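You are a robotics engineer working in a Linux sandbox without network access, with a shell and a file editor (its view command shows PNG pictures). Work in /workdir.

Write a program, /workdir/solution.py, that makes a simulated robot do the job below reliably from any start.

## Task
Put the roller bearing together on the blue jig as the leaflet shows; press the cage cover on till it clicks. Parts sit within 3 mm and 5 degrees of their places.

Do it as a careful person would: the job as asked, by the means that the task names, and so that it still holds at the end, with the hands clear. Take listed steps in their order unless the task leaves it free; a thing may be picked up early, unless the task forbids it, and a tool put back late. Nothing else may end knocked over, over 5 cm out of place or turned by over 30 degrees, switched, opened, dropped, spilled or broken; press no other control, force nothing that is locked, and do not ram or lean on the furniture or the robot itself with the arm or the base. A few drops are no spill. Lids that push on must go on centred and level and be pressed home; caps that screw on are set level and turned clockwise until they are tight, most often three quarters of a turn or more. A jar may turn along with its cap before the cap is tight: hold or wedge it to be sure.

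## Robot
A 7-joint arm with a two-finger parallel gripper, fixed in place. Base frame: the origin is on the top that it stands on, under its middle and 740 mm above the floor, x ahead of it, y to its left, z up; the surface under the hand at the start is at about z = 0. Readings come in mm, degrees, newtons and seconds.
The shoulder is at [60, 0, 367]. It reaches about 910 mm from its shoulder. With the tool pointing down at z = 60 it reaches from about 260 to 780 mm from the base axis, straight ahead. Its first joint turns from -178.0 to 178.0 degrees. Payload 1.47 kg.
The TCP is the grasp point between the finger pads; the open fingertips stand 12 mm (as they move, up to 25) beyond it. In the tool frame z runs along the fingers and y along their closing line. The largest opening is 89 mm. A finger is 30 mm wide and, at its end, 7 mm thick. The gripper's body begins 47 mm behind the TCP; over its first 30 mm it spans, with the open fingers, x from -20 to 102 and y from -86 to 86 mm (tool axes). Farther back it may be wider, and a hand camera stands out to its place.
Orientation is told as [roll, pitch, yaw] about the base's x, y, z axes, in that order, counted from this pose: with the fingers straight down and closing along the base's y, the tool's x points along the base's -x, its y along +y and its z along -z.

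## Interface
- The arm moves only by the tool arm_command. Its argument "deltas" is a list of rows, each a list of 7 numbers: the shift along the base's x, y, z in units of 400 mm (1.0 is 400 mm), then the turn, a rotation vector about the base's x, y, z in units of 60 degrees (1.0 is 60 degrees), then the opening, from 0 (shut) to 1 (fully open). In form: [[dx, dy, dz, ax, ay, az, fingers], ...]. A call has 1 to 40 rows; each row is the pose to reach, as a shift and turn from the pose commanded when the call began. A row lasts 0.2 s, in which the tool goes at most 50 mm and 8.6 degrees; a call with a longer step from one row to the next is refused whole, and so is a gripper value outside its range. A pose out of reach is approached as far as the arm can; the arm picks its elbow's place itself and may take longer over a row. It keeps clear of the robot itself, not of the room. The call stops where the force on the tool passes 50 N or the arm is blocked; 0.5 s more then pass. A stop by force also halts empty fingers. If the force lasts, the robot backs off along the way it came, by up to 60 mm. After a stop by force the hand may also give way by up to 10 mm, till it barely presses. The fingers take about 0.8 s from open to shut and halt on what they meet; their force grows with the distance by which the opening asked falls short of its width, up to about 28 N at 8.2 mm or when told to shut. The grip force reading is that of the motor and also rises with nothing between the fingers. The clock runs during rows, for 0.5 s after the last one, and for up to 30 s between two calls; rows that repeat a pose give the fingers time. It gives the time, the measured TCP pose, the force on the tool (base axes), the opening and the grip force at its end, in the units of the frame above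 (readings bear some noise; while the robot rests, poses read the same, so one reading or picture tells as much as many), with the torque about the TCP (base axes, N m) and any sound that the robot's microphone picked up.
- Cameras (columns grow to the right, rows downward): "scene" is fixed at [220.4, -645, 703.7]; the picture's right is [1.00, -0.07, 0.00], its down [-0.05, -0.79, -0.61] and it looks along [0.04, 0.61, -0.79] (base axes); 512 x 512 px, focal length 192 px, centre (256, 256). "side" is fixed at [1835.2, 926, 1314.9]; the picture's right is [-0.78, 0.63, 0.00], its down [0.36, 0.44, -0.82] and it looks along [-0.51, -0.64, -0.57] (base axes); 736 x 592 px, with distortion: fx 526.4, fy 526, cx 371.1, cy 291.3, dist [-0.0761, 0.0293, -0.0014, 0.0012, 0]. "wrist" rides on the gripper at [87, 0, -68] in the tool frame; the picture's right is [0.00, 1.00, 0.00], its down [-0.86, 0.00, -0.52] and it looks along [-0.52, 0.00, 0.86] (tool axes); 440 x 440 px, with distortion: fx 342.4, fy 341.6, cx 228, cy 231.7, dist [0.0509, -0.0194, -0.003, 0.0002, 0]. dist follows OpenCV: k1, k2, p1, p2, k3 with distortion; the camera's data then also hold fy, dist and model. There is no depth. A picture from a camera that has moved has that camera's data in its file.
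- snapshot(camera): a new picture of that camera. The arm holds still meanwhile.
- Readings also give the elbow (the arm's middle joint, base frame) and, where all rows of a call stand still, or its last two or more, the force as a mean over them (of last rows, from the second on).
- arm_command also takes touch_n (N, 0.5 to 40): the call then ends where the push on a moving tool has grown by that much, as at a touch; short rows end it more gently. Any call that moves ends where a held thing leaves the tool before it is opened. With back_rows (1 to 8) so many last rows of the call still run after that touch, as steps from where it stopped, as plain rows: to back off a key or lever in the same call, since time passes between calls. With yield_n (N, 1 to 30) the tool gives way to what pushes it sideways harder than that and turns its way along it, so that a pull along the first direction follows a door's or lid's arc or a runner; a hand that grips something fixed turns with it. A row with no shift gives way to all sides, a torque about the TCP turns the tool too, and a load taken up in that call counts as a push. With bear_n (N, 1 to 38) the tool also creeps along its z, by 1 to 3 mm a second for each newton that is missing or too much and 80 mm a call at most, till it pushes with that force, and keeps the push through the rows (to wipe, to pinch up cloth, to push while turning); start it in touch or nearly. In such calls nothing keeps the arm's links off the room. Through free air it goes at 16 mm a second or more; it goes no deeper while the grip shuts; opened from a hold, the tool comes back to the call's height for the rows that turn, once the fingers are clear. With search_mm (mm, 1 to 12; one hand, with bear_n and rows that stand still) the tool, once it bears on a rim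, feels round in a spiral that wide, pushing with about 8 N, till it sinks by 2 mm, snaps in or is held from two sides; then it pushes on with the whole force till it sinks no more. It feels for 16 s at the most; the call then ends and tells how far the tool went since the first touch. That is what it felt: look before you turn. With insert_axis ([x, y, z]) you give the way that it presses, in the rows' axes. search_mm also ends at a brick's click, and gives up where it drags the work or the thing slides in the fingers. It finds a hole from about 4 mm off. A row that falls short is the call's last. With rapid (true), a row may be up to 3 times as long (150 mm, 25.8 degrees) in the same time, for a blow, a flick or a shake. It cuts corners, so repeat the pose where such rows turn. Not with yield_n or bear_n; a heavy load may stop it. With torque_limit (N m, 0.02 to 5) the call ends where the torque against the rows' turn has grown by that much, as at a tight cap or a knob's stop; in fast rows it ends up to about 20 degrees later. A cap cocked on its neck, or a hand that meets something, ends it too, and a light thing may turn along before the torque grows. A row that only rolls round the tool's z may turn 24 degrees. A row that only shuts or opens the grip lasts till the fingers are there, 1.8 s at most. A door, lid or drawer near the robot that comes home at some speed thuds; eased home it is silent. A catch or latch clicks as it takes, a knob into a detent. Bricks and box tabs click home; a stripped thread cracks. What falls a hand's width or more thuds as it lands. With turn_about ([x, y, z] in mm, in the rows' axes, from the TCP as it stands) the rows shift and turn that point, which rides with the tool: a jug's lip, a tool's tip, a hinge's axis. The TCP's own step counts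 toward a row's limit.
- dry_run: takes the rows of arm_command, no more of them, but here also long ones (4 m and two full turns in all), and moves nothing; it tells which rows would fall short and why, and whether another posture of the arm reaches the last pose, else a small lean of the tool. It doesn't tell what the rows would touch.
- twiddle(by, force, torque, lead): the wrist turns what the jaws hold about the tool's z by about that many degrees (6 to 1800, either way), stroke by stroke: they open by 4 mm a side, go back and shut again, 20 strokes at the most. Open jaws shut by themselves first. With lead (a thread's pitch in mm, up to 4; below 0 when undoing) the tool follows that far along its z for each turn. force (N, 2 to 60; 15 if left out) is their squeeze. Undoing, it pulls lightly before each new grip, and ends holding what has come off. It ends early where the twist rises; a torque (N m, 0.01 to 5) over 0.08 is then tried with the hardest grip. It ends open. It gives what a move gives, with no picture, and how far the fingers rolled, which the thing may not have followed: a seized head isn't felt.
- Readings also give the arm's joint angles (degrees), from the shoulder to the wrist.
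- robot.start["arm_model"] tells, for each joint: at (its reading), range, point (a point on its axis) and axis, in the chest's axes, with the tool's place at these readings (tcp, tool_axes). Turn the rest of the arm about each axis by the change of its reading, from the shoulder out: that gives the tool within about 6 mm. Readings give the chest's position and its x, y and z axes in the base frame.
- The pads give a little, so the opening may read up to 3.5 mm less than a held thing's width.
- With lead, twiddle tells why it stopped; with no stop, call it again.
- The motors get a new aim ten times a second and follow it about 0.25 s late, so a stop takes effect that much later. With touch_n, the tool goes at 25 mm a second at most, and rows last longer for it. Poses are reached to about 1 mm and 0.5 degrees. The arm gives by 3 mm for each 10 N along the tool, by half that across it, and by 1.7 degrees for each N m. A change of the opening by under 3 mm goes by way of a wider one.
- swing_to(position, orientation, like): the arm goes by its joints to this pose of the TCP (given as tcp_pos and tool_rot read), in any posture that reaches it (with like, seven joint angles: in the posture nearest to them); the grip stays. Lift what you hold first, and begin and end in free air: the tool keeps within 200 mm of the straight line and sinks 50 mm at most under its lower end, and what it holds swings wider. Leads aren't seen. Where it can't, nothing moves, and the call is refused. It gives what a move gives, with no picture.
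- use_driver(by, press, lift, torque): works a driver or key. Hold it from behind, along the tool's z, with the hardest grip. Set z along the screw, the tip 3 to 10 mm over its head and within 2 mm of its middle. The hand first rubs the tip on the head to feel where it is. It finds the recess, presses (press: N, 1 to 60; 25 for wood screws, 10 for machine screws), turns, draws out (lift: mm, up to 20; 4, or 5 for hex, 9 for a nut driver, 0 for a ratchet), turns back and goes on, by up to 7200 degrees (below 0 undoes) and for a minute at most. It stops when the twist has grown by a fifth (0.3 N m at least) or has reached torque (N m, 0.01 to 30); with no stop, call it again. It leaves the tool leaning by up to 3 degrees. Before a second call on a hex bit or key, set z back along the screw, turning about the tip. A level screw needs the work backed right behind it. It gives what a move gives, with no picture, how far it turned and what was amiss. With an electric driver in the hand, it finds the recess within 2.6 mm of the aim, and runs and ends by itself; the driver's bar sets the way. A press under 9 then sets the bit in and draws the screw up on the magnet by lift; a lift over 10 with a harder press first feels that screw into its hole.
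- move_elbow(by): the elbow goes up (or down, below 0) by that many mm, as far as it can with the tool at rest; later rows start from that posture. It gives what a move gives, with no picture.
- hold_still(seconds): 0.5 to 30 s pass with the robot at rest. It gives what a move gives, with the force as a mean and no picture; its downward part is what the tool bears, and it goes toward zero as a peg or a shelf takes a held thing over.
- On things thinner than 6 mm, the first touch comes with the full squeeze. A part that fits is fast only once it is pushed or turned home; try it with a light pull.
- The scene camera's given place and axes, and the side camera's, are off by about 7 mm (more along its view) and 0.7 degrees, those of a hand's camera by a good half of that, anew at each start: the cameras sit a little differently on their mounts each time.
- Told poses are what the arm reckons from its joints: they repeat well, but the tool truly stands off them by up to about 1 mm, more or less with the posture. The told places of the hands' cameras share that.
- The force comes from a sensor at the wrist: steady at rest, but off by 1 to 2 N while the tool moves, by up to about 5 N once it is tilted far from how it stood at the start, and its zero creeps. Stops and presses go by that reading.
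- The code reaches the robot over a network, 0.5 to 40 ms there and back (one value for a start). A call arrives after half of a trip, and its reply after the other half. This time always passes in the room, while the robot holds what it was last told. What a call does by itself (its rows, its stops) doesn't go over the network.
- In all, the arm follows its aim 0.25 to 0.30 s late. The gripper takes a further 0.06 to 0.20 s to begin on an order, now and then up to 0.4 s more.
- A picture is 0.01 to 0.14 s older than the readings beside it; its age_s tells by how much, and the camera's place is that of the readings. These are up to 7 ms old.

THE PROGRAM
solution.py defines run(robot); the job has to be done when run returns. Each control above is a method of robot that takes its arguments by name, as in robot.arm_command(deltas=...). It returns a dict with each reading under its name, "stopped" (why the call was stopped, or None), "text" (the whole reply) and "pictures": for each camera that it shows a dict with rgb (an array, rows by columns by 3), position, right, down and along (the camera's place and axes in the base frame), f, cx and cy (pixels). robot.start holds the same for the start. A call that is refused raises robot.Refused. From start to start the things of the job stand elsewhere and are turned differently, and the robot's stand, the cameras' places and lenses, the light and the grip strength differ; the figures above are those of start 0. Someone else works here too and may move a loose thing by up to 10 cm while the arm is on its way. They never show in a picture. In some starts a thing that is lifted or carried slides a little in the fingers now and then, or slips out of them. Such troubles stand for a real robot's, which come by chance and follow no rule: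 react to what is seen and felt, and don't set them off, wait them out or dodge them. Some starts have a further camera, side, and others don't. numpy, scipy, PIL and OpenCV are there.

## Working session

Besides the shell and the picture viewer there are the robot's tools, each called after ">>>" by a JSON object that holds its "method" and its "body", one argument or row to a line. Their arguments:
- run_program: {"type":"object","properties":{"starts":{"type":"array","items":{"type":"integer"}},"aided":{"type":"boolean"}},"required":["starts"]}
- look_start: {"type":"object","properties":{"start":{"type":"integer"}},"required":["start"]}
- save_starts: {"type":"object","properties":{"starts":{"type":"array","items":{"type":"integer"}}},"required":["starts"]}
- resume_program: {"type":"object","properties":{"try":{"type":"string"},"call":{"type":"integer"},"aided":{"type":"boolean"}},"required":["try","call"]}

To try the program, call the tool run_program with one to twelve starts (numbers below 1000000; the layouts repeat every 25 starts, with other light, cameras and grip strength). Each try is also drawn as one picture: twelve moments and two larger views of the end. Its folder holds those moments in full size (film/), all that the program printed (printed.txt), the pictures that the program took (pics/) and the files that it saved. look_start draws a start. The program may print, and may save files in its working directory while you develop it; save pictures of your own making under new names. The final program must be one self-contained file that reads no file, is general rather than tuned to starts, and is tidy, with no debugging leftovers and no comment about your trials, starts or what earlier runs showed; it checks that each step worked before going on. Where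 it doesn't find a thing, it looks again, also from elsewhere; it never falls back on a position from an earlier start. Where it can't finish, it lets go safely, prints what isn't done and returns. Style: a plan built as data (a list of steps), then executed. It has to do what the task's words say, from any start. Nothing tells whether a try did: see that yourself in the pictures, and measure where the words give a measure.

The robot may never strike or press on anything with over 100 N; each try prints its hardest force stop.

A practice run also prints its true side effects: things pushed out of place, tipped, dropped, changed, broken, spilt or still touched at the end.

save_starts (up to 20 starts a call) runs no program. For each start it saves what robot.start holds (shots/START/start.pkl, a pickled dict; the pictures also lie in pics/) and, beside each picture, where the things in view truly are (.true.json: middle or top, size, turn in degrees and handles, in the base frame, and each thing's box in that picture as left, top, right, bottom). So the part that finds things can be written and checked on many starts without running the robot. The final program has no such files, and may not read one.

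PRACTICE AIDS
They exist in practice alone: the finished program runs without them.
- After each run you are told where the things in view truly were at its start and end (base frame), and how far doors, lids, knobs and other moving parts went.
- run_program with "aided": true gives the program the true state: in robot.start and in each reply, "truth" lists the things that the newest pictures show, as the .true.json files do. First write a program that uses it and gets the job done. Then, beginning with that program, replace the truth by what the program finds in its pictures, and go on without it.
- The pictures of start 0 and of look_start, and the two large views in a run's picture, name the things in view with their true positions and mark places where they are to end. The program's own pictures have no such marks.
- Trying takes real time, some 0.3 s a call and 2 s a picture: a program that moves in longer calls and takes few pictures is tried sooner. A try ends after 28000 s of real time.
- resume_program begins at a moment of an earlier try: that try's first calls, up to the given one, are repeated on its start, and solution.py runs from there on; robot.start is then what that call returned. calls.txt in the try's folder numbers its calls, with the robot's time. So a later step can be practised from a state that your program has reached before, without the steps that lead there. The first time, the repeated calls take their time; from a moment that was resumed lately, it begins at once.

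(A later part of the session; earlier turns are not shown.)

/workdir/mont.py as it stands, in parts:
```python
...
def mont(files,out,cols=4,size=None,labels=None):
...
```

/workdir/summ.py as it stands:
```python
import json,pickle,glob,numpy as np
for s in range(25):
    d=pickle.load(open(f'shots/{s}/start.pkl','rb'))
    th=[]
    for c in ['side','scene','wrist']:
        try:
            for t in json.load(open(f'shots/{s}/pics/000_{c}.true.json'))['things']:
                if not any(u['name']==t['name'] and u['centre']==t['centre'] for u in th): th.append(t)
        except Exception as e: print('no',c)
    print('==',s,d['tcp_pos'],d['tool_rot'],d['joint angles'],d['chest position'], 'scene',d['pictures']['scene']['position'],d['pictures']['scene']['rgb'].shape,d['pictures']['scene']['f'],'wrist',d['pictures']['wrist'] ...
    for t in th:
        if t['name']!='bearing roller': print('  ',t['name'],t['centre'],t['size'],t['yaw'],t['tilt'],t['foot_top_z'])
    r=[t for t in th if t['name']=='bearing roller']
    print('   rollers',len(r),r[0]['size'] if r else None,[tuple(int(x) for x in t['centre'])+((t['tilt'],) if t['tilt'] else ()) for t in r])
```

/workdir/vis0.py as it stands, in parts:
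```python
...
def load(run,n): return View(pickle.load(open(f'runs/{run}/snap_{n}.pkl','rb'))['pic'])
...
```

```bash
cd /workdir; cat vis0.py; cat cal1.py; cat pr.sh; cat sv.py; cat mont.py; python3 summ.py; tail -80 solution.py
```

```text
import numpy as np, cv2, pickle
from scipy.ndimage import map_coordinates, gaussian_filter
from scipy.optimize import least_squares
from scipy.spatial.transform import Rotation as Rot
class View:
    def __init__(s,pic,corr=np.zeros(6)):
        s.pic=pic; s.rgb=pic['rgb']; s.C0=np.array([pic['right'],pic['down'],pic['along']]).T; 
        u,_,v=np.linalg.svd(s.C0); s.C0=u@v
        s.p0=np.array(pic['position'],float); s.set(corr)
    def set(s,c):
        s.p=s.p0+s.C0@c[:3]; s.C=s.C0@Rot.from_rotvec(np.radians(c[3:6])).as_matrix()
    def proj(s,P):
        q=(np.asarray(P,float)-s.p)@s.C; x=q[...,0]/q[...,2]; y=q[...,1]/q[...,2]
        k1,k2,p1,p2,k3=s.pic['dist']; r2=x*x+y*y; g=1+r2*(k1+r2*(k2+r2*k3))
        return np.stack([s.pic['f']*(x*g+2*p1*x*y+p2*(r2+2*x*x))+s.pic['cx'],s.pic['fy']*(y*g+p1*(r2+2*y*y)+2*p2*x*y)+s.pic['cy']],-1)
    def ortho(s,c,z,half,res):
        t=np.arange(-half,half+1e-6,res); X,Y=np.meshgrid(c[0]+t,c[1]-t)
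        uv=s.proj(np.stack([X,Y,np.full_like(X,z)],-1)).astype(np.float32)
        return cv2.remap(s.rgb,uv[...,0],uv[...,1],cv2.INTER_CUBIC)
    def ray(s,uv,z):
        K=np.array([[s.pic['f'],0,s.pic['cx']],[0,s.pic['fy'],s.pic['cy']],[0,0,1]])
        n=cv2.undistortPoints(np.array(uv,float).reshape(-1,1,2),K,np.array(s.pic['dist'])).reshape(-1,2)
        d=np.c_[n,np.ones(len(n))]@s.C.T
        return s.p+d*((z-s.p[2])/d[:,2])[:,None]
def load(run,n): return View(pickle.load(open(f'runs/{run}/snap_{n}.pkl','rb'))['pic'])
def circ(c,r,z,th): return np.stack([c[0]+r*np.cos(th),c[1]+r*np.sin(th),np.full_like(th,z)],-1)
def outline(v,c,prof,th,sign=1):
    uv=np.array([v.proj(circ(c,r,z,th)) for r,z in prof])
    t=v.proj(circ(c,*prof[-1],th+1e-3))-uv[-1]; n=np.stack([-t[:,1],t[:,0]],-1); n/=np.linalg.norm(n,axis=1)[:,None]
    if np.sum(n*(uv[-1]-uv[-1].mean(0)))<0: n=-n
    k=np.argmax(sign*np.einsum('pij,ij->pi',uv,n),0)
    return uv[k,np.arange(len(th))],n,k
def edges(ch,uv,n,w,pol):
    s=np.arange(-w,w+.01,.25); pts=uv[:,None]+s[None,:,None]*n[:,None]
    p=map_coordinates(ch,[pts[...,1],pts[...,0]],order=1,mode='nearest')
    g=gaussian_filter(p,(0,2.5),order=(0,1),mode='nearest')*4
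    g=np.abs(g) if pol==0 else g*pol
    k=np.clip(g.argmax(1),1,len(s)-2); i=np.arange(len(k))
    a,b,c=g[i,k-1],g[i,k],g[i,k+1]; d=np.clip(.5*(a-c)/np.minimum(a-2*b+c,-1e-9),-1,1)
    return uv+(s[k]+d*.25)[:,None]*n,b
from vis0 import *
import sys
np.set_printoptions(precision=2,suppress=True,linewidth=200)
run=sys.argv[1]; fixf=float(sys.argv[2])
D=[pickle.load(open(f'runs/{run}/snap_c{k}.pkl','rb')) for k in range(20)]
vs=[View(d['pic']) for d in D]
st=pickle.load(open('shots/1/start.pkl','rb'))
th=np.linspace(0,2*np.pi,72,endpoint=False)
x=np.r_[0,0,0,0,0,0,450.7,-241.7,57.5,12,19.7,32,0,0,1.5,20,0,70,0,1]
def profs(x): return [[(x[8],x[9]),(x[8],x[15]-0.7),(x[8]-0.7,x[15])],[(x[10],x[15]),(x[10],x[11]-x[14]),(x[10]-x[14],x[11])]]
def square(v,x):
    t=np.linspace(-60,60,15); U=[];N=[]
    for k in range(4):
        a=np.radians(x[16]+90*k); e=np.array([np.cos(a),np.sin(a)]); g=np.array([-e[1],e[0]])
        uv=np.array([v.proj(np.c_[x[6:8]+h*e+t[:,None]*g,np.full(15,z)]) for h,z in [(x[17],x[15]-22),(x[17],x[9]-1),(x[17]-1,x[9])]])
        d=uv[0,-1]-uv[0,0]; n=np.array([-d[1],d[0]])/np.linalg.norm(d)
        if n@(uv[0,7]-v.proj([*x[6:8],0]))<0:n=-n
        U.append(uv[np.argmax(uv@n,0),np.arange(15)]);N.append(np.tile(n,(15,1)))
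    return np.vstack(U),np.vstack(N),0
def model(v,x,j): return square(v,x) if j==2 else outline(v,x[6:8],profs(x)[j],th)
def setv(v,x,i):
    v.set(x[:6]); v.pic['f']=342.4*x[19]; v.pic['fy']=341.6*x[19]
S=np.zeros((20,3))
for w in (22,12,6,3,2.5):
    obs=[]
    for i,v in enumerate(vs):
        setv(v,x,i); v.p=v.p+S[i]; f=v.rgb.astype(float)
        for j,(ch,pol) in enumerate([(f[...,2]-f[...,0],1),(f.mean(2),-1),(f[...,2]-f[...,1],-1)]):
            if w>10 and j!=1: continue
            uv,n,k=model(v,x,j); e,stn=edges(ch,uv,n,w,pol)
            ok=(stn>0.4*np.median(stn))&(uv>5).all(1)&(uv<435).all(1); obs.append((i,j,e[ok],n[ok],ok))
    x0=x.copy()
    def res(y,split=False):
        x=y[:20];S=y[20:].reshape(-1,3)
        out=[]
        for i,j,e,n,ok in obs:
            setv(vs[i],x,i); vs[i].p=vs[i].p+S[i]; uv,_,_=model(vs[i],x,j); out.append(np.sum((e-uv[ok])*n,1)-x[[12,13,18][j]])
        return out if split else np.r_[np.concatenate(out),(x[14]-1.5)*100,(x[19]-1)*(1e4 if w>10 else fixf),(x[8:19]-x0[8:19])*(100 if w>10 else .01),S.ravel()*1.5]
    y=least_squares(res,np.r_[x,S.ravel()],loss='soft_l1',f_scale=.7,max_nfev=8,x_scale='jac').x; x=y[:20];S=y[20:].reshape(-1,3)
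print(x,x[19].round(4),np.median(np.abs(res(y))))
for i,d in enumerate(D):
    p,R=d['cmd']; w=d['pic']; Rt=Rot.from_euler('xyz',d['rot'],degrees=True).as_matrix()@np.diag([-1,1,-1])
    print(i,'S',S[i],'tcp-cmd',d['tcp']-p,Rot.from_matrix(Rt@R.T).as_rotvec(degrees=True),'cam in cmd',R.T@(w['position']-p),'cam in told',Rt.T@(w['position']-d['tcp']))
#!/bin/bash
sed -e "s/J \[[^]]*\]//; s/, \"joints allow a turn about the tool's z of\": \[[^]]*\]//; s/\"joints allow a turn about the tool's z of\": \[[^]]*\],\? \?//; s/ None / /; s/ \[\]$//; s/{}//; s/: the force on the tool changed by as much as was asked; the commanded pose now lies on the row's line, as far along as the tool got//; s/'stopped in row [0-9]*': \"[^\"]*\"//; s/, / /g" runs/$1/printed.txt | grep -v '^$' | cut -c1-${2:-220}
from mont import *
import pickle,sys
run=sys.argv[1]; names=sys.argv[2:]
mont([pickle.load(open(f'runs/{run}/snap_{n}.pkl','rb'))['pic']['rgb'][:,:,::-1].copy() for n in names],'v/a.png',4,labels=names)
import sys,cv2,numpy as np
def mont(files,out,cols=4,size=None,labels=None):
    ims=[]
    for i,f in enumerate(files):
        im=cv2.imread(f) if isinstance(f,str) else f.copy()
        if size: im=cv2.resize(im,size,interpolation=cv2.INTER_AREA if size[0]<im.shape[1] else cv2.INTER_CUBIC)
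        cv2.putText(im,str(labels[i] if labels else i),(4,16),0,0.55,(0,255,255),2)
        ims.append(im)
    h=max(i.shape[0] for i in ims);w=max(i.shape[1] for i in ims)
    rows=(len(ims)+cols-1)//cols
    M=np.zeros((rows*h,cols*w,3),np.uint8)
    for k,im in enumerate(ims):
        M[k//cols*h:k//cols*h+im.shape[0],k%cols*w:k%cols*w+im.shape[1]]=im
    cv2.imwrite(out,M)
== 0 [295.7, 309.6, 254.4] [0.0, 0.0, 0.0] [47.0, -9.7, 5.7, 140.1, 1.3, 49.5, -128.2] [-0.2, -0.2, 367.1] scene [ 220.4 -645.   703.7] (512, 512, 3) 191.6 wrist (440, 440, 3) 342.4 True
   flat steel ring [342.0, 58.0, 21.0] [65.0, 65.0, 5.0] -166.0 0 [18.0, 23.0]
   pronged cage [683.0, 149.0, 11.0] [87.0, 87.0, 22.0] 43.0 0 [0.0, 22.0]
   ribbed inner ring [472.0, -74.0, 11.0] [65.0, 65.0, 22.0] -85.0 0 [0.0, 22.0]
   large outer ring [429.0, -281.0, 14.0] [110.0, 110.0, 27.0] -41.0 0 [0.0, 27.0]
   cage cover [230.0, 30.0, 20.0] [87.0, 87.0, 5.0] -166.0 0 [18.0, 23.0]
   ring rest [279.0, 42.0, 9.0] [220.0, 100.0, 18.0] -166.0 0 [0.0, 18.0]
   shallow tray [649.0, 305.0, 6.0] [220.0, 115.0, 11.0] -135.0 0 [0.0, 11.0]
   rollers 8 [18.0, 18.0, 17.0] [(443, 249, 9), (617, 483, 9), (399, 187, 9), (615, 38, 9), (827, 205, 9), (771, 275, 9), (579, 61, 9), (596, 303, 13)]
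== 1 [449.7, -109.4, 274.4] [-0.1, 0.0, 0.0] [-104.8, -54.3, 74.2, 131.0, 53.0, 77.4, 123.3] [-0.0, -0.1, 367.1] scene [2366.8 -610.5 1434.2] (512, 512, 3) 306.7 wrist (440, 440, 3) 342.4 True
   flat steel ring [614.0, -258.0, 21.0] [65.0, 65.0, 5.0] 1.0 0 [18.0, 23.0]
   pronged cage [325.0, -104.0, 11.0] [87.0, 87.0, 22.0] -83.0 0 [0.0, 22.0]
   ribbed inner ring [458.0, -386.0, 11.0] [65.0, 65.0, 22.0] 164.0 0 [0.0, 22.0]
   large outer ring [672.0, -107.0, 14.0] [110.0, 110.0, 27.0] -66.0 0 [0.0, 27.0]
   cage cover [729.0, -256.0, 20.0] [87.0, 87.0, 5.0] 1.0 0 [18.0, 23.0]
   leaflet [453.0, 92.0, 133.0] [420.0, 193.0, 265.0] -2.0 0 [0.0, 265.0]
   ring rest [679.0, -257.0, 9.0] [220.0, 100.0, 18.0] 1.0 0 [0.0, 18.0]
   shallow tray [201.0, -259.0, 6.0] [220.0, 115.0, 11.0] -3.0 0 [0.0, 11.0]
   rollers 2 [18.0, 18.0, 17.0] [(410, -123, 9), (509, -126, 9)]
== 2 [396.6, 139.6, 356.1] [0.0, 0.0, 0.0] [72.4, -30.1, -42.0, 132.5, -20.7, 72.0, -138.9] [0.1, -0.1, 367.1] scene [ 215.9 -514.3 1412.3] (512, 512, 3) 335.4 wrist (440, 440, 3) 342.4 True
   flat steel ring [667.0, 232.0, 21.0] [65.0, 65.0, 5.0] 37.0 0 [18.0, 23.0]
   pronged cage [416.0, 217.0, 11.0] [87.0, 87.0, 22.0] 134.0 0 [0.0, 22.0]
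   ribbed inner ring [535.0, 351.0, 11.0] [65.0, 65.0, 22.0] -157.0 0 [0.0, 22.0]
   large outer ring [672.0, 459.0, 14.0] [110.0, 110.0, 27.0] 49.0 0 [0.0, 27.0]
   cage cover [759.0, 301.0, 20.0] [87.0, 87.0, 5.0] 37.0 0 [18.0, 23.0]
   leaflet [288.0, 346.0, 133.0] [420.0, 193.0, 265.0] 48.0 0 [0.0, 265.0]
   shallow tray [376.0, -58.0, 6.0] [220.0, 115.0, 11.0] 45.0 0 [0.0, 11.0]
   rollers 8 [18.0, 18.0, 17.0] [(234, 90, 9), (607, 43, 9), (294, 8, 9), (632, -41, 9), (325, 115, 9), (452, -249, 9), (402, -95, 13), (318, -20, 9)]
== 3 [519.8, 13.0, 251.0] [0.0, 0.0, -0.1] [-78.0, 32.7, 87.3, 123.7, -38.3, 60.7, -150.2] [-0.0, 0.0, 367.2] scene [-670.7 1087.2 1494.7] (512, 512, 3) 307.3 wrist (440, 440, 3) 342.4 True
   flat steel ring [563.0, 77.0, 21.0] [65.0, 65.0, 5.0] 18.0 0 [18.0, 23.0]
   pronged cage [225.0, 355.0, 11.0] [87.0, 87.0, 22.0] -122.0 0 [0.0, 22.0]
   ribbed inner ring [502.0, 358.0, 11.0] [65.0, 65.0, 22.0] -130.0 0 [0.0, 22.0]
   large outer ring [699.0, 402.0, 14.0] [110.0, 110.0, 27.0] 96.0 0 [0.0, 27.0]
   cage cover [672.0, 113.0, 20.0] [87.0, 87.0, 5.0] 18.0 0 [18.0, 23.0]
   ring rest [624.0, 98.0, 9.0] [220.0, 100.0, 18.0] 18.0 0 [0.0, 18.0]
   rollers 0 None []
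== 4 [296.4, 358.1, 269.3] [0.0, 0.0, 0.0] [49.9, -3.6, 6.6, 131.1, 0.5, 52.6, -123.9] [0.0, 0.0, 367.2] scene [  50.9 -644.8  704. ] (512, 512, 3) 192.4 wrist (440, 440, 3) 342.4 True
   flat steel ring [655.0, 271.0, 21.0] [65.0, 65.0, 5.0] 49.0 0 [18.0, 23.0]
   pronged cage [251.0, 129.0, 11.0] [87.0, 87.0, 22.0] 0.0 0 [0.0, 22.0]
   ribbed inner ring [522.0, 314.0, 11.0] [65.0, 65.0, 22.0] -90.0 0 [0.0, 22.0]
   large outer ring [571.0, 443.0, 14.0] [110.0, 110.0, 27.0] 137.0 0 [0.0, 27.0]
   cage cover [730.0, 359.0, 20.0] [87.0, 87.0, 5.0] 49.0 0 [18.0, 23.0]
   leaflet [300.0, 436.0, 133.0] [420.0, 193.0, 265.0] 43.0 0 [0.0, 265.0]
   shallow tray [360.0, 20.0, 6.0] [220.0, 115.0, 11.0] 48.0 0 [0.0, 11.0]
   rollers 5 [18.0, 18.0, 17.0] [(581, 72, 9), (419, 234, 9), (723, 157, 9), (366, 190, 9), (361, 254, 9)]
== 5 [446.0, 67.0, 334.7] [0.0, 0.0, 0.0] [87.2, -41.7, -63.0, 128.8, -37.6, 76.5, -138.3] [0.1, 0.0, 367.0] scene [1751.5 1197.8 1145.4] (512, 512, 3) 254.1 wrist (440, 440, 3) 342.4 True
   flat steel ring [641.0, 300.0, 21.0] [65.0, 65.0, 5.0] 11.0 0 [18.0, 23.0]
   pronged cage [293.0, 234.0, 11.0] [87.0, 87.0, 22.0] 113.0 0 [0.0, 22.0]
   ribbed inner ring [522.0, 379.0, 11.0] [65.0, 65.0, 22.0] -113.0 0 [0.0, 22.0]
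   large outer ring [590.0, 549.0, 14.0] [110.0, 110.0, 27.0] 77.0 0 [0.0, 27.0]
   cage cover [753.0, 323.0, 20.0] [87.0, 87.0, 5.0] 11.0 0 [18.0, 23.0]
   shallow tray [354.0, 39.0, 6.0] [220.0, 115.0, 11.0] 42.0 0 [0.0, 11.0]
   rollers 8 [18.0, 18.0, 17.0] [(552, 128, 9), (392, -114, 9), (429, 83, 13), (406, 379, 9), (200, -62, 9), (287, 108, 9), (388, 264, 9), (608, 159, 9)]
== 6 [433.9, -24.2, 293.8] [-0.1, 0.1, 0.0] [-100.2, 56.8, 113.1, 134.7, -51.1, 81.4, -141.5] [0.1, 0.2, 367.0] scene [ 54.1 645.1 545.3] (512, 512, 3) 236.6 wrist (440, 440, 3) 342.4 True
   flat steel ring [628.0, 228.0, 21.0] [65.0, 65.0, 5.0] -4.0 0 [18.0, 23.0]
   pronged cage [252.0, 364.0, 11.0] [87.0, 87.0, 22.0] 0.0 0 [0.0, 22.0]
   ribbed inner ring [448.0, 436.0, 11.0] [65.0, 65.0, 22.0] 91.0 0 [0.0, 22.0]
   large outer ring [676.0, 377.0, 14.0] [110.0, 110.0, 27.0] 20.0 0 [0.0, 27.0]
   cage cover [742.0, 221.0, 20.0] [87.0, 87.0, 5.0] -4.0 0 [18.0, 23.0]
   shallow tray [225.0, 243.0, 6.0] [220.0, 115.0, 11.0] 0.0 0 [0.0, 11.0]
   rollers 8 [18.0, 18.0, 17.0] [(173, 395, 9), (356, 146, 9), (131, 389, 9), (544, 150, 9), (188, 254, 13), (521, 374, 9), (332, 364, 9), (74, 261, 9)]
== 7 [311.9, -258.7, 327.2] [0.0, 0.1, 0.0] [-52.1, -20.9, 5.7, 137.6, 2.2, 63.3, 132.3] [-0.1, -0.0, 366.9] scene [2371.6 -158.2 1286.2] (512, 512, 3) 255.2 wrist (440, 440, 3) 342.4 True
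   flat steel ring [682.0, -287.0, 21.0] [65.0, 65.0, 5.0] 22.0 0 [18.0, 23.0]
   pronged cage [377.0, -52.0, 11.0] [87.0, 87.0, 22.0] -162.0 0 [0.0, 22.0]
   ribbed inner ring [601.0, -64.0, 11.0] [65.0, 65.0, 22.0] 105.0 0 [0.0, 22.0]
   large outer ring [805.0, -49.0, 14.0] [110.0, 110.0, 27.0] 44.0 0 [0.0, 27.0]
   cage cover [789.0, -243.0, 20.0] [87.0, 87.0, 5.0] 22.0 0 [18.0, 23.0]
   shallow tray [262.0, -196.0, 6.0] [220.0, 115.0, 11.0] 4.0 0 [0.0, 11.0]
   rollers 8 [18.0, 18.0, 17.0] [(251, -173, 13), (261, -24, 9), (376, -457, 9), (181, -172, 13), (505, -343, 9), (322, -314, 9), (485, -78, 9), (472, -396, 9)]
== 8 [420.1, 329.5, 332.9] [0.0, 0.0, 0.1] [35.3, 3.4, 7.3, 112.0, -0.5, 64.7, -137.3] [0.0, 0.2, 367.0] scene [   8.8 -835.8  701.2] (512, 512, 3) 405.9 wrist (440, 440, 3) 342.4 True
   flat steel ring [645.0, 177.0, 21.0] [65.0, 65.0, 5.0] 45.0 0 [18.0, 23.0]
   pronged cage [234.0, 3.0, 11.0] [87.0, 87.0, 22.0] -143.0 0 [0.0, 22.0]
   ribbed inner ring [591.0, 4.0, 11.0] [65.0, 65.0, 22.0] -85.0 0 [0.0, 22.0]
   large outer ring [598.0, 373.0, 14.0] [110.0, 110.0, 27.0] -120.0 0 [0.0, 27.0]
   cage cover [726.0, 258.0, 20.0] [87.0, 87.0, 5.0] 45.0 0 [18.0, 23.0]
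   leaflet [288.0, 345.0, 133.0] [420.0, 193.0, 265.0] 46.0 0 [0.0, 265.0]
   ring rest [691.0, 223.0, 9.0] [220.0, 100.0, 18.0] 45.0 0 [0.0, 18.0]
   rollers 8 [18.0, 18.0, 17.0] [(475, -217, 9), (381, 178, 9), (588, 107, 9), (331, 35, 9), (342, -46, 13), (392, -221, 9), (392, -57, 13), (510, -90, 9)]
== 9 [6.8, 416.4, 297.4] [-0.1, 0.0, -0.1] [91.6, -7.5, 5.4, 130.2, 0.9, 57.4, -83.4] [0.1, -0.0, 367.1] scene [-887.6 3122.4 1157.9] (512, 512, 3) 703.4 wrist (440, 440, 3) 342.4 True
   flat steel ring [254.0, 251.0, 21.0] [65.0, 65.0, 5.0] -90.0 0 [18.0, 23.0]
   pronged cage [407.0, 749.0, 11.0] [87.0, 87.0, 22.0] -72.0 0 [0.0, 22.0]
   ribbed inner ring [136.0, 448.0, 11.0] [65.0, 65.0, 22.0] -55.0 0 [0.0, 22.0]
   large outer ring [395.0, 154.0, 14.0] [110.0, 110.0, 27.0] 22.0 0 [0.0, 27.0]
   cage cover [254.0, 136.0, 20.0] [87.0, 87.0, 5.0] -90.0 0 [18.0, 23.0]
   ring rest [254.0, 186.0, 9.0] [220.0, 100.0, 18.0] -90.0 0 [0.0, 18.0]
   rollers 8 [18.0, 18.0, 17.0] [(365, 573, 9), (402, 626, 9), (88, 778, 9), (378, 523, 9), (132, 643, 9), (383, 405, 9), (141, 357, 9), (154, 567, 9)]
== 10 [398.9, 137.6, 356.9] [0.1, -0.1, 0.0] [75.2, -31.5, -44.4, 132.2, -22.5, 72.6, -137.7] [0.1, -0.0, 367.1] scene [ 219.2 -642.7  546.6] (512, 512, 3) 265.2 wrist (440, 440, 3) 342.4 True
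   flat steel ring [528.0, 332.0, 21.0] [65.0, 65.0, 5.0] 65.0 0 [18.0, 23.0]
   pronged cage [272.0, 352.0, 11.0] [87.0, 87.0, 22.0] -11.0 0 [0.0, 22.0]
   ribbed inner ring [358.0, 434.0, 11.0] [65.0, 65.0, 22.0] -153.0 0 [0.0, 22.0]
   large outer ring [476.0, 572.0, 14.0] [110.0, 110.0, 27.0] 153.0 0 [0.0, 27.0]
< truncated lines 195-221 >
....0, 115.0, 11.0] 45.0 0 [0.0, 11.0]
   ring rest [671.0, 167.0, 9.0] [220.0, 100.0, 18.0] 61.0 0 [0.0, 18.0]
   leaflet [273.0, 401.0, 133.0] [420.0, 193.0, 265.0] 46.0 0 [0.0, 265.0]
   rollers 6 [18.0, 18.0, 17.0] [(526, -28, 9), (400, -9, 13), (376, 200, 9), (496, 261, 9), (553, 49, 9), (371, 129, 9)]
== 14 [464.2, 66.8, 343.0] [0.0, -0.1, 0.0] [89.1, -37.6, -65.7, 124.8, -35.1, 75.8, -141.4] [0.0, 0.1, 367.0] scene [ 1402.9 -1336.9  1438.5] (512, 512, 3) 253.8 wrist (440, 440, 3) 342.4 True
   flat steel ring [444.0, -325.0, 21.0] [65.0, 65.0, 5.0] -21.0 0 [18.0, 23.0]
   pronged cage [414.0, 62.0, 11.0] [87.0, 87.0, 22.0] -34.0 0 [0.0, 22.0]
   ribbed inner ring [623.0, -174.0, 11.0] [65.0, 65.0, 22.0] 50.0 0 [0.0, 22.0]
   large outer ring [724.0, -273.0, 14.0] [110.0, 110.0, 27.0] 143.0 0 [0.0, 27.0]
   cage cover [551.0, -365.0, 20.0] [87.0, 87.0, 5.0] -21.0 0 [18.0, 23.0]
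   leaflet [673.0, 104.0, 133.0] [420.0, 193.0, 265.0] -46.0 0 [0.0, 265.0]
   shallow tray [274.0, -1.0, 6.0] [220.0, 115.0, 11.0] -53.0 0 [0.0, 11.0]
   rollers 6 [18.0, 18.0, 17.0] [(508, -32, 9), (392, 214, 9), (603, -33, 9), (351, 173, 9), (249, -249, 9), (563, 10, 9)]
== 15 [451.0, 142.3, 280.2] [-0.1, 0.0, 0.0] [104.6, -36.7, -75.5, 130.1, -39.2, 66.3, -129.4] [0.1, 0.1, 367.0] scene [2002.2 1422.7 1512. ] (512, 512, 3) 308.5 wrist (440, 440, 3) 342.4 True
   flat steel ring [672.0, 173.0, 21.0] [65.0, 65.0, 5.0] 10.0 0 [18.0, 23.0]
   pronged cage [294.0, 106.0, 11.0] [87.0, 87.0, 22.0] 42.0 0 [0.0, 22.0]
   ribbed inner ring [410.0, 187.0, 11.0] [65.0, 65.0, 22.0] -67.0 0 [0.0, 22.0]
   large outer ring [676.0, 477.0, 14.0] [110.0, 110.0, 27.0] 59.0 0 [0.0, 27.0]
   cage cover [786.0, 192.0, 20.0] [87.0, 87.0, 5.0] 10.0 0 [18.0, 23.0]
   leaflet [325.0, 397.0, 133.0] [420.0, 193.0, 265.0] 44.0 0 [0.0, 265.0]
   shallow tray [376.0, -58.0, 6.0] [220.0, 115.0, 11.0] 45.0 0 [0.0, 11.0]
   ring rest [736.0, 184.0, 9.0] [220.0, 100.0, 18.0] 10.0 0 [0.0, 18.0]
   rollers 5 [18.0, 18.0, 17.0] [(573, -98, 9), (604, -14, 9), (594, 39, 9), (376, 77, 9), (481, -97, 9)]
== 16 [139.7, 350.0, 298.1] [0.0, 0.0, 0.0] [70.3, -19.7, 6.4, 141.5, 2.6, 58.1, -105.0] [0.1, -0.1, 366.9] scene [ 134.  1360.  1251.4] (512, 512, 3) 358.4 wrist (440, 440, 3) 342.4 True
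   flat steel ring [173.0, 333.0, 21.0] [65.0, 65.0, 5.0] -78.0 0 [18.0, 23.0]
   pronged cage [342.0, 698.0, 11.0] [87.0, 87.0, 22.0] 152.0 0 [0.0, 22.0]
   ribbed inner ring [312.0, 313.0, 11.0] [65.0, 65.0, 22.0] -94.0 0 [0.0, 22.0]
   large outer ring [428.0, 159.0, 14.0] [110.0, 110.0, 27.0] 101.0 0 [0.0, 27.0]
   cage cover [196.0, 221.0, 20.0] [87.0, 87.0, 5.0] -78.0 0 [18.0, 23.0]
   ring rest [186.0, 270.0, 9.0] [220.0, 100.0, 18.0] -78.0 0 [0.0, 18.0]
   rollers 8 [18.0, 18.0, 17.0] [(170, 653, 13), (107, 690, 9), (322, 511, 9), (89, 490, 9), (213, 740, 13), (31, 719, 9), (100, 450, 9), (360, 449, 9)]
== 17 [472.1, 31.9, 252.0] [0.0, -0.1, -0.1] [-87.8, 40.5, 100.3, 132.5, -45.1, 64.6, -141.2] [0.0, 0.0, 367.0] scene [  224.9 -1948.5  1011.8] (512, 512, 3) 703.4 wrist (440, 440, 3) 342.4 True
   flat steel ring [709.0, 256.0, 21.0] [65.0, 65.0, 5.0] 12.0 0 [18.0, 23.0]
   pronged cage [239.0, 2.0, 11.0] [87.0, 87.0, 22.0] 150.0 0 [0.0, 22.0]
   ribbed inner ring [717.0, 61.0, 11.0] [65.0, 65.0, 22.0] 159.0 0 [0.0, 22.0]
   large outer ring [641.0, 472.0, 14.0] [110.0, 110.0, 27.0] -50.0 0 [0.0, 27.0]
   cage cover [822.0, 279.0, 20.0] [87.0, 87.0, 5.0] 12.0 0 [18.0, 23.0]
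   shallow tray [451.0, -47.0, 6.0] [220.0, 115.0, 11.0] 37.0 0 [0.0, 11.0]
   leaflet [285.0, 353.0, 133.0] [420.0, 193.0, 265.0] 45.0 0 [0.0, 265.0]
   rollers 7 [18.0, 18.0, 17.0] [(402, -66, 13), (381, 231, 9), (438, 126, 9), (449, -9, 13), (304, 111, 9), (268, -84, 9), (484, -51, 13)]
== 18 [486.0, 220.7, 254.7] [0.0, 0.0, 0.0] [3.8, 7.4, 24.2, 121.3, -3.8, 52.0, -149.8] [-0.0, 0.0, 366.9] scene [1733.5  443.1 1273.1] (512, 512, 3) 277.2 wrist (440, 440, 3) 342.4 True
   flat steel ring [315.0, -23.0, 21.0] [65.0, 65.0, 5.0] -143.0 0 [18.0, 23.0]
   pronged cage [672.0, 102.0, 11.0] [87.0, 87.0, 22.0] 62.0 0 [0.0, 22.0]
   ribbed inner ring [515.0, -46.0, 11.0] [65.0, 65.0, 22.0] 19.0 0 [0.0, 22.0]
   large outer ring [342.0, -333.0, 14.0] [110.0, 110.0, 27.0] -19.0 0 [0.0, 27.0]
   cage cover [223.0, -92.0, 20.0] [87.0, 87.0, 5.0] -143.0 0 [18.0, 23.0]
   shallow tray [578.0, 235.0, 6.0] [220.0, 115.0, 11.0] -135.0 0 [0.0, 11.0]
   ring rest [263.0, -62.0, 9.0] [220.0, 100.0, 18.0] -143.0 0 [0.0, 18.0]
   leaflet [673.0, -158.0, 133.0] [420.0, 193.0, 265.0] -133.0 0 [0.0, 265.0]
   rollers 8 [18.0, 18.0, 17.0] [(630, 459, 9), (600, 32, 9), (733, 196, 9), (408, 182, 9), (547, 460, 9), (739, 348, 9), (548, 21, 9), (324, 185, 9)]
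== 19 [470.0, 109.5, 344.8] [-0.1, 0.0, 0.0] [95.9, -32.7, -68.4, 122.1, -31.6, 73.8, -139.2] [0.1, -0.1, 367.0] scene [1535. 1596. 1374.] (512, 512, 3) 252.8 wrist (440, 440, 3) 342.4 True
   flat steel ring [681.0, 304.0, 21.0] [65.0, 65.0, 5.0] 43.0 0 [18.0, 23.0]
   pronged cage [401.0, 272.0, 11.0] [87.0, 87.0, 22.0] -56.0 0 [0.0, 22.0]
   ribbed inner ring [569.0, 30.0, 11.0] [65.0, 65.0, 22.0] -55.0 0 [0.0, 22.0]
   large outer ring [569.0, 384.0, 14.0] [110.0, 110.0, 27.0] 38.0 0 [0.0, 27.0]
   cage cover [765.0, 383.0, 20.0] [87.0, 87.0, 5.0] 43.0 0 [18.0, 23.0]
   shallow tray [353.0, 24.0, 6.0] [220.0, 115.0, 11.0] 54.0 0 [0.0, 11.0]
   leaflet [262.0, 407.0, 133.0] [420.0, 193.0, 265.0] 44.0 0 [0.0, 265.0]
   rollers 8 [18.0, 18.0, 17.0] [(313, 227, 9), (276, -24, 13), (316, 150, 9), (306, -61, 13), (313, -165, 9), (384, 12, 13), (588, -109, 9), (695, 167, 9)]
== 20 [410.7, 214.5, 336.5] [0.3, -0.2, -0.4] [53.6, -12.6, -20.7, 127.9, -4.8, 63.6, -144.2] [-0.1, -0.2, 367.1] scene [1626.8  496.8 1289.1] (512, 512, 3) 282.6 wrist (440, 440, 3) 342.4 True
   flat steel ring [322.0, -101.0, 21.0] [65.0, 65.0, 5.0] -120.0 0 [18.0, 23.0]
   pronged cage [643.0, 66.0, 11.0] [87.0, 87.0, 22.0] -135.0 0 [0.0, 22.0]
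   ribbed inner ring [577.0, -31.0, 11.0] [65.0, 65.0, 22.0] -112.0 0 [0.0, 22.0]
   large outer ring [360.0, -337.0, 14.0] [110.0, 110.0, 27.0] 139.0 0 [0.0, 27.0]
   cage cover [265.0, -201.0, 20.0] [87.0, 87.0, 5.0] -120.0 0 [18.0, 23.0]
   shallow tray [581.0, 217.0, 6.0] [220.0, 115.0, 11.0] -132.0 0 [0.0, 11.0]
   rollers 8 [18.0, 18.0, 17.0] [(615, 201, 13), (738, 263, 9), (776, 120, 9), (514, 356, 9), (679, 156, 9), (545, 318, 9), (380, -27, 9), (398, 195, 9)]
== 21 [457.9, 68.8, 281.7] [0.0, 0.0, -0.1] [87.5, -32.2, -70.6, 133.0, -34.2, 63.5, -142.9] [-0.1, 0.2, 367.1] scene [-812.5 -950.6 1560.9] (512, 512, 3) 632.0 wrist (440, 440, 3) 342.4 True
   flat steel ring [588.0, -280.0, 21.0] [65.0, 65.0, 5.0] -15.0 0 [18.0, 23.0]
   pronged cage [188.0, -23.0, 11.0] [87.0, 87.0, 22.0] 59.0 0 [0.0, 22.0]
   ribbed inner ring [506.0, -100.0, 11.0] [65.0, 65.0, 22.0] 7.0 0 [0.0, 22.0]
   large outer ring [773.0, -134.0, 14.0] [110.0, 110.0, 27.0] 4.0 0 [0.0, 27.0]
   cage cover [699.0, -310.0, 20.0] [87.0, 87.0, 5.0] -15.0 0 [18.0, 23.0]
   leaflet [518.0, 89.0, 133.0] [420.0, 193.0, 265.0] 2.0 0 [0.0, 265.0]
   rollers 8 [18.0, 18.0, 17.0] [(409, -116, 9), (462, -385, 9), (306, -400, 9), (208, -281, 13), (264, -457, 9), (394, -65, 9), (204, -456, 9), (314, -98, 9)]
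== 22 [461.9, 29.9, 260.1] [0.0, 0.0, 0.0] [86.3, -36.0, -75.3, 134.4, -39.8, 62.6, -144.8] [0.0, 0.1, 367.1] scene [ 385.8 2416.9 1573.8] (512, 512, 3) 441.7 wrist (440, 440, 3) 342.4 True
   flat steel ring [663.0, 204.0, 21.0] [65.0, 65.0, 5.0] 16.0 0 [18.0, 23.0]
   pronged cage [422.0, 187.0, 11.0] [87.0, 87.0, 22.0] 110.0 0 [0.0, 22.0]
   ribbed inner ring [560.0, 311.0, 11.0] [65.0, 65.0, 22.0] -176.0 0 [0.0, 22.0]
   large outer ring [642.0, 478.0, 14.0] [110.0, 110.0, 27.0] -50.0 0 [0.0, 27.0]
   cage cover [774.0, 236.0, 20.0] [87.0, 87.0, 5.0] 16.0 0 [18.0, 23.0]
   shallow tray [411.0, -54.0, 6.0] [220.0, 115.0, 11.0] 45.0 0 [0.0, 11.0]
   leaflet [291.0, 346.0, 133.0] [420.0, 193.0, 265.0] 45.0 0 [0.0, 265.0]
   ring rest [725.0, 222.0, 9.0] [220.0, 100.0, 18.0] 16.0 0 [0.0, 18.0]
   rollers 6 [18.0, 18.0, 17.0] [(278, -134, 9), (641, -87, 9), (311, 22, 9), (451, -47, 13), (392, 64, 9), (409, -4, 13)]
== 23 [488.7, -173.7, 293.5] [0.1, -0.2, -0.1] [-12.2, 0.7, -9.9, 121.9, 0.3, 57.3, 157.8] [0.1, -0.0, 367.0] scene [  98.8 -888.7  723. ] (512, 512, 3) 421.2 wrist (440, 440, 3) 342.4 True
   flat steel ring [771.0, 74.0, 21.0] [65.0, 65.0, 5.0] 52.0 0 [18.0, 23.0]
   pronged cage [339.0, 49.0, 11.0] [87.0, 87.0, 22.0] 127.0 0 [0.0, 22.0]
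   ribbed inner ring [623.0, 272.0, 11.0] [65.0, 65.0, 22.0] -67.0 0 [0.0, 22.0]
   large outer ring [487.0, 205.0, 14.0] [110.0, 110.0, 27.0] 36.0 0 [0.0, 27.0]
   cage cover [842.0, 165.0, 20.0] [87.0, 87.0, 5.0] 52.0 0 [18.0, 23.0]
   shallow tray [412.0, -93.0, 6.0] [220.0, 115.0, 11.0] 45.0 0 [0.0, 11.0]
   rollers 8 [18.0, 18.0, 17.0] [(594, -67, 9), (570, -158, 9), (452, -37, 13), (655, -28, 9), (550, -115, 9), (489, -219, 9), (535, -15, 9), (394, -248, 9)]
== 24 [460.6, -43.3, 285.1] [0.0, 0.0, 0.0] [74.7, -38.3, -71.5, 132.2, -39.5, 67.6, -154.8] [0.0, -0.0, 366.9] scene [  54.3 -496.8  704.1] (512, 512, 3) 192.5 wrist (440, 440, 3) 342.4 True
   flat steel ring [396.0, -227.0, 21.0] [65.0, 65.0, 5.0] -8.0 0 [18.0, 23.0]
   pronged cage [348.0, 218.0, 11.0] [87.0, 87.0, 22.0] 49.0 0 [0.0, 22.0]
   ribbed inner ring [303.0, -105.0, 11.0] [65.0, 65.0, 22.0] 139.0 0 [0.0, 22.0]
   large outer ring [740.0, -116.0, 14.0] [110.0, 110.0, 27.0] -65.0 0 [0.0, 27.0]
   cage cover [510.0, -243.0, 20.0] [87.0, 87.0, 5.0] -8.0 0 [18.0, 23.0]
   ring rest [460.0, -236.0, 9.0] [220.0, 100.0, 18.0] -8.0 0 [0.0, 18.0]
   leaflet [589.0, 259.0, 133.0] [420.0, 193.0, 265.0] -45.0 0 [0.0, 265.0]
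   shallow tray [190.0, 154.0, 6.0] [220.0, 115.0, 11.0] -45.0 0 [0.0, 11.0]
   rollers 3 [18.0, 18.0, 17.0] [(463, -32, 9), (454, 184, 9), (407, 139, 9)]
def tip(w): return float(np.interp(w,[0,10,18,30,50,65,75,86,88.8],[24,24.7,25,24.7,22.8,19.9,17.1,13.2,12.1]))
class View:
    def __init__(s,pic,corr=CORR):
        s.pic=pic; s.rgb=pic['rgb']; u,_,v=np.linalg.svd(np.array([pic['right'],pic['down'],pic['along']]).T); C0=u@v
        s.p=np.array(pic['position'],float)-DW+C0@corr[:3]; s.C=C0@Rot.from_rotvec(np.radians(corr[3:6])).as_matrix()
        f=s.rgb.astype(np.float32); s.ch=np.stack([.3*f.mean(2),f[...,1]-f[...,0],.7*(f[...,2]-f[...,1])])
    def proj(s,P):
        q=(np.asarray(P,float)-s.p)@s.C; x=q[...,0]/q[...,2]; y=q[...,1]/q[...,2]
        k1,k2,p1,p2,k3=s.pic['dist']; r2=x*x+y*y; g=1+r2*(k1+r2*(k2+r2*k3))
        return np.stack([s.pic['f']*(x*g+2*p1*x*y+p2*(r2+2*x*x))+s.pic['cx'],s.pic['fy']*(y*g+p1*(r2+2*y*y)+2*p2*x*y)+s.pic['cy']],-1)
def ring(r,z,n=72):
    t=np.linspace(0,2*np.pi,n,endpoint=False); return np.c_[r*np.cos(t),r*np.sin(t),np.full(n,z)],np.c_[np.cos(t),np.sin(t),np.zeros(n)]
def join(*o): return np.vstack([a for a,b in o]),np.vstack([b for a,b in o])
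def cage_outline(ro=43.5,ri=33.6,rp=9.2,pitch=37.5):
    P=[];N=[]
    for k in range(8):
        M=Rz(45*k)
        for r,s in((ro,1),(ri,-1)):
            for t in np.radians(np.linspace(14.5,30.5,6)): P.append(M@[r*np.cos(t),r*np.sin(t),0]);N.append(M@[s*np.cos(t),s*np.sin(t),0])
        for t in np.radians([65,80,95,108,-65,-80,-95,-108]): P.append(M@[pitch+rp*np.cos(t),rp*np.sin(t),0]);N.append(M@[-np.cos(t),-np.sin(t),0])
    return np.array(P),np.array(N)
def place(o,x):
    M=Rot.from_rotvec([x[3],x[4],0],degrees=True).as_matrix()@Rz(x[5]); return o[0]@M.T+x[:3],o[1]@M.T
def normals(v,P,N):
    uv=v.proj(P); t=v.proj(P+.01*np.cross(N,[0,0,1.]))-uv; n=np.c_[-t[:,1],t[:,0]]; n/=np.linalg.norm(n,axis=1)[:,None]
    return uv,n*np.sign(np.sum(n*(v.proj(P+.01*N)-uv),1))[:,None]
def edges(v,uv,n,w):
    s=np.arange(-w-2,w+2.01,.25); pts=uv[:,None]+s[None,:,None]*n[:,None]
    g=np.sqrt(sum(gaussian_filter(map_coordinates(c,[pts[...,1],pts[...,0]],order=1,mode='nearest'),(0,2.5),order=(0,1),mode='nearest')**2 for c in v.ch))*4
    k=g[:,8:-8].argmax(1)+8; i=np.arange(len(k)); a,b,c=g[i,k-1],g[i,k],g[i,k+1]; d=np.clip(.5*(a-c)/np.minimum(a-2*b+c,-1e-9),-1,1)
    return uv+(s[k]+d*.25)[:,None]*n,b*((b>=a)&(b>=c))
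def fit(v,o,x,sig,widths=(8,4,2.5,2)):
    x=np.array(x,float); x0=x.copy(); sig=np.array(sig,float)+1e-4
    for w in widths:
        uv,n=normals(v,*place(o,x)); e,st=edges(v,uv,n,w); ok=(st>max(2,.3*np.median(st)))&(uv>4).all(1)&(uv<436).all(1)
        f=lambda y:np.r_[(np.sum((e-v.proj(place(o,y[:6])[0]))*n,1)-y[6])[ok],(y[:6]-x0)/sig*.5,y[6]]
        y=least_squares(f,np.r_[x,0],loss='soft_l1',f_scale=.4,x_scale=np.r_[np.minimum(sig,1),1]).x; x=y[:6]
    r=f(y)[:-7]; print('   fit',np.round(y,2).tolist(),'ok',ok.mean().round(2),'res',np.median(np.abs(r)).round(2))
    return x
def look(a,name=None): return View(a.snap(name=name)['pictures']['wrist'])
def goto(a,p,yaw,**kw):
    p=np.array(p,float); spin=(yaw-az(p)+180)%360-180
    travel(a,p,0,spin,**kw)
def locate(a,xy,ztop,o,yaw,name,h=120,back=55,yaw0=0):
    e=np.array([np.cos(np.radians(yaw)),np.sin(np.radians(yaw))])
    goto(a,[*(xy-back*e),ztop+h],yaw,show=False); v=look(a,name)
    return fit(v,o,[*xy,ztop,0,0,yaw0],[5,5,0,0,0,10 if len(o[0])==160 else 0])
def settle(a,p,n=2):
    for i in range(n):
        e=np.array(p)-a.last['tcp_pos']
        if np.abs(e).max()<.2: break
        a.move(a.p+e)
ROLL=ring(8.5,-.8,48); FLAT=join(ring(32.3,-.2),ring(20.3,-.3)); INNER=join(ring(32.3,-.2),ring(20,-1)); COVER=join(ring(43.4,-.1),ring(33.5,-.1)); OUTER=join(ring(55,-1.2),ring(46.5,-2)); CAGE=cage_outline()
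J=np.array([450.42,-240.91])-DW[:2]; ZD=23.3
def body(robot):
    a=Arm(robot)
    a.move([a.p[0],a.p[1],420])
    home(a,[*J,350])
    yaw=1
    x=locate(a,np.array([614,-258.]),23+ZT,FLAT,yaw,'flat')
    goto(a,[*x[:2],80],yaw,g=75/88.8); v=look(a,'flat2'); fit(v,FLAT,x,[5,5,0,0,0,0]);fit(v,FLAT,x,[5,5,5,0,0,0])
    zg=23+ZT-4.3+tip(65)
    touch(a,zg); settle(a,[*x[:2],zg]); grip(a,0); look(a,'flat3')
    a.move(a.p+[0,0,50],hold=2); look(a,'flat4')
    goto(a,[*J,ZD+15+tip(65)],yaw); settle(a,[*J,ZD+15+tip(65)],3); look(a,'flat5')
    touch(a,ZD+tip(65)-3,n=5); look(a,'flat6')
    grip(a,72); a.move(a.p+[0,0,80]); v=look(a,'flat7'); fit(v,FLAT,[*J,ZD+5,0,0,0],[5,5,0,0,0,0])
    yaw=-83+90
    x=locate(a,np.array([325,-104.]),22+ZT,CAGE,yaw,'cage',yaw0=yaw-5)
    yaw=x[5]
    goto(a,[*x[:2],80],yaw,g=1); v=look(a,'cage2'); fit(v,CAGE,x,[5,5,0,0,0,5]);fit(v,CAGE,x,[5,5,5,0,0,5])
    a.move([*x[:2],22+ZT+4+tip(88.8)]); settle(a,[*x[:2],22+ZT+4+tip(88.8)],3); look(a,'cage3')
    zg=22+ZT-14+tip(86)
    touch(a,zg); grip(a,0); look(a,'cage4')
    a.move(a.p+[0,0,60],hold=2); look(a,'cage5')
    z=ZD+8+tip(86)
    goto(a,[*J,z+20],0); a.move([*J,z+8]); settle(a,[*J,z+8],3); look(a,'cage6')
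    touch(a,z-3,n=5); look(a,'cage7')
    grip(a,88.8); a.move(a.p+[0,0,80]); v=look(a,'cage8'); fit(v,CAGE,[*J,ZD+22,0,0,0],[5,5,0,0,0,5])
    locate(a,J,22+ZD,CAGE,0,'cage9')
```

```bash
cd /workdir; ls runs; cat runs/009_start1/calls.txt | cut -c1-160 | tail -15; ./pr.sh 009_start1 | tail -30; ls runs/009_start1 runs/003_start1
```

```text
003_start1
004_start1
005_start21
006_start10
007_start1
008_start1
008_start26
009_start1
32 35.3 s arm_command
33 35.3 s snapshot
34 37.0 s arm_command
35 37.7 s arm_command
36 38.5 s arm_command
37 39.2 s arm_command
38 40.0 s arm_command
39 40.0 s snapshot
40 41.8 s arm_command
41 41.8 s snapshot
42 43.1 s arm_command
43 44.0 s arm_command
44 44.1 s snapshot
45 45.1 s arm_command
46 45.1 s snapshot
touch 13.1 [617.1 -261.3 40.6] err [0.2 -1.0 0.7] [-0.2 0.1 0.0] F [0.2 -0.1 0.2] T [0.01 0.03 -0.01] w 74.8 0.1  
move 13.8 [616.6 -259.7 39.5] err [-0.1 -0.3 0.3] [-0.2 0.1 0.0] F [0.1 0.1 0.1] T [-0.02 0.02 0.0] w 74.8 0.1  
move 15.3 [616.7 -259.8 39.5] err [-0.3 0.2 -0.1] [-0.2 0.1 0.0] F [0.0 -0.2 0.0] T [0.02 0.01 0.0] w 74.8 0.1  
grip 17.1 [616.8 -259.8 39.7] err [-0.2 0.2 0.1] [-0.1 0.1 0.0] F [-0.2 -0.3 0.2] T [0.05 -0.04 -0.01] w 64.8 27.7  {'mean force': [0.03 -0.11 0.18]}
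move 18.4 [616.5 -260.1 89.5] err [-0.5 -0.1 -0.1] [-0.1 0.1 0.0] F [0.0 -0.1 -0.9] T [0.01 0.0 0.0] w 64.8 28.0  {'mean force': [-0.2 0.0 -0.59]}
trav 19.8 [451.2 -241.6 58.5] err [0.1 -0.0 0.3] [-0.1 -0.0 0.0] F [0.2 0.2 -0.9] T [-0.03 0.02 -0.01] w 64.8 27.6  
move 20.6 [451.1 -241.7 58.1] err [0.2 -0.1 0.2] [-0.1 0.1 0.0] F [0.1 0.0 -0.6] T [0.0 0.02 0.0] w 64.8 27.8  
touch 23.1 [451.6 -241.3 43.5] err [0.0 0.0 0.0] [0.0 0.0 -0.1] F [0.7 0.7 0.8] T [0.07 -0.05 -0.01] w 64.8 28.1  stopped in row 9 {}
grip 24.3 [451.2 -241.9 43.5] err [-0.4 -0.6 0.0] [0.0 0.0 -0.1] F [-0.2 -0.1 0.2] T [0.01 -0.02 0.0] w 72.0 0.0  {'mean force': [0.24 0.25 0.22]}
move 25.4 [450.8 -241.3 124.0] err [-0.8 0.0 0.5] [-0.1 -0.0 -0.1] F [-0.1 -0.2 0.1] T [0.02 -0.02 -0.01] w 72.0 0.1  
   fit [451.04 -242.85 28.3 -0.0 0.0 0.0 0.98] ok 0.84 res 0.38
   fit [327.87 -106.27 23.3 -0.0 0.0 6.82 0.4] ok 0.85 res 0.34
trav 28.2 [327.1 -106.7 80.0] err [-0.8 -0.4 0.0] [-0.0 0.4 0.2] F [-0.3 -0.4 0.0] T [0.04 -0.05 0.0] w 88.8 0.1  
   fit [326.72 -106.22 23.3 -0.0 0.0 6.79 0.11] ok 0.91 res 0.58
   fit [327.95 -106.13 25.23 -0.0 -0.0 6.78 0.45] ok 0.96 res 0.21
move 29.1 [327.5 -107.1 39.5] err [-0.4 -0.8 0.1] [-0.0 0.2 0.2] F [0.1 -0.1 0.0] T [0.01 0.02 0.01] w 88.8 0.0  
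move 29.8 [327.8 -106.2 39.4] err [-0.4 -0.8 0.1] [-0.0 0.1 0.2] F [-0.1 -0.2 -0.1] T [0.02 -0.02 0.0] w 88.8 0.0  
touch 32.2 [327.6 -105.8 22.7] err [-0.6 -0.4 0.2] [-0.0 0.1 0.2] F [0.1 0.0 0.0] T [-0.02 0.01 0.0] w 88.8 0.0  
grip 33.9 [327.6 -105.3 23.1] err [-0.6 0.1 0.6] [0.1 0.1 0.2] F [0.4 0.6 0.0] T [-0.08 0.02 0.01] w 85.6 27.9  {'mean force': [-0.11 0.04 0.85]}
move 35.3 [327.6 -105.8 82.8] err [-0.6 -0.4 0.3] [-0.0 0.1 0.2] F [-0.1 0.0 -2.5] T [-0.01 -0.02 0.0] w 85.6 27.5  {'mean force': [-0.34 0.02 -1.97]}
trav 37.0 [450.7 -242.5 64.2] err [-0.4 -0.9 -0.3] [0.0 0.0 -0.0] F [0.2 0.1 -2.4] T [-0.03 0.0 -0.01] w 85.6 27.8  
move 37.7 [450.3 -241.9 52.2] err [-0.8 -0.3 -0.3] [0.0 0.0 0.0] F [0.1 0.1 -2.4] T [-0.02 0.01 0.0] w 85.6 28.2  
move 38.5 [451.6 -241.9 52.7] err [-0.2 -0.6 -0.1] [0.0 0.0 0.0] F [0.0 -0.1 -2.3] T [0.01 -0.01 -0.01] w 85.6 28.1  
move 39.2 [450.5 -241.2 52.5] err [-0.8 -0.2 -0.1] [0.0 0.0 0.0] F [0.2 0.0 -2.4] T [-0.03 0.02 0.0] w 85.6 27.7  
move 40.0 [451.2 -241.7 52.9] err [-0.7 -0.3 0.3] [0.0 0.0 0.0] F [0.2 -0.2 -2.5] T [0.01 0.02 0.0] w 85.6 27.6  
touch 41.8 [451.3 -241.3 45.3] err [0.0 0.0 0.0] [0.0 0.0 0.0] F [0.0 -0.3 -2.4] T [0.03 0.0 0.0] w 85.6 27.4  stopped in row 6 {}
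grip 43.1 [451.4 -241.3 45.3] err [0.1 0.0 0.0] [0.0 0.0 0.0] F [0.0 0.0 0.1] T [0.0 0.0 0.01] w 88.8 0.1  {'mean force': [0.01 -0.04 -0.47]}
move 44.0 [450.7 -241.5 125.3] err [-0.6 -0.2 0.0] [-0.0 -0.1 -0.0] F [0.1 0.0 0.0] T [-0.02 0.02 0.0] w 88.8 0.1  
   fit [451.37 -242.83 45.3 -0.0 0.0 -0.15 0.29] ok 0.92 res 0.52
   fit [451.99 -243.03 45.3 -0.0 0.0 -0.08 0.47] ok 0.86 res 0.37
runs/003_start1:
calls.txt
film
film.png
pics
printed.txt
snap_1.pkl
snap_2.pkl
snap_3.pkl
snap_4.pkl
snap_5.pkl
snap_6.pkl
snap_7.pkl
solution.py

runs/009_start1:
calls.txt
film
film.png
pics
printed.txt
snap_cage.pkl
snap_cage2.pkl
snap_cage3.pkl
snap_cage4.pkl
snap_cage5.pkl
snap_cage6.pkl
snap_cage7.pkl
snap_cage8.pkl
snap_cage9.pkl
snap_flat.pkl
snap_flat2.pkl
snap_flat3.pkl
snap_flat4.pkl
snap_flat5.pkl
snap_flat6.pkl
snap_flat7.pkl
solution.py
```

```bash
cd /workdir; python3 - <<'E'
import pickle,cv2,numpy as np
from mont import mont
ims=[cv2.rotate(pickle.load(open(f'runs/003_start1/snap_{n}.pkl','rb'))['pic']['rgb'][:,:,::-1].copy(),cv2.ROTATE_180) for n in (2,3,4,5,6,7)]
mont(ims,'v/a.png',3,size=(600,600))
E
```

```text
(no output)
```

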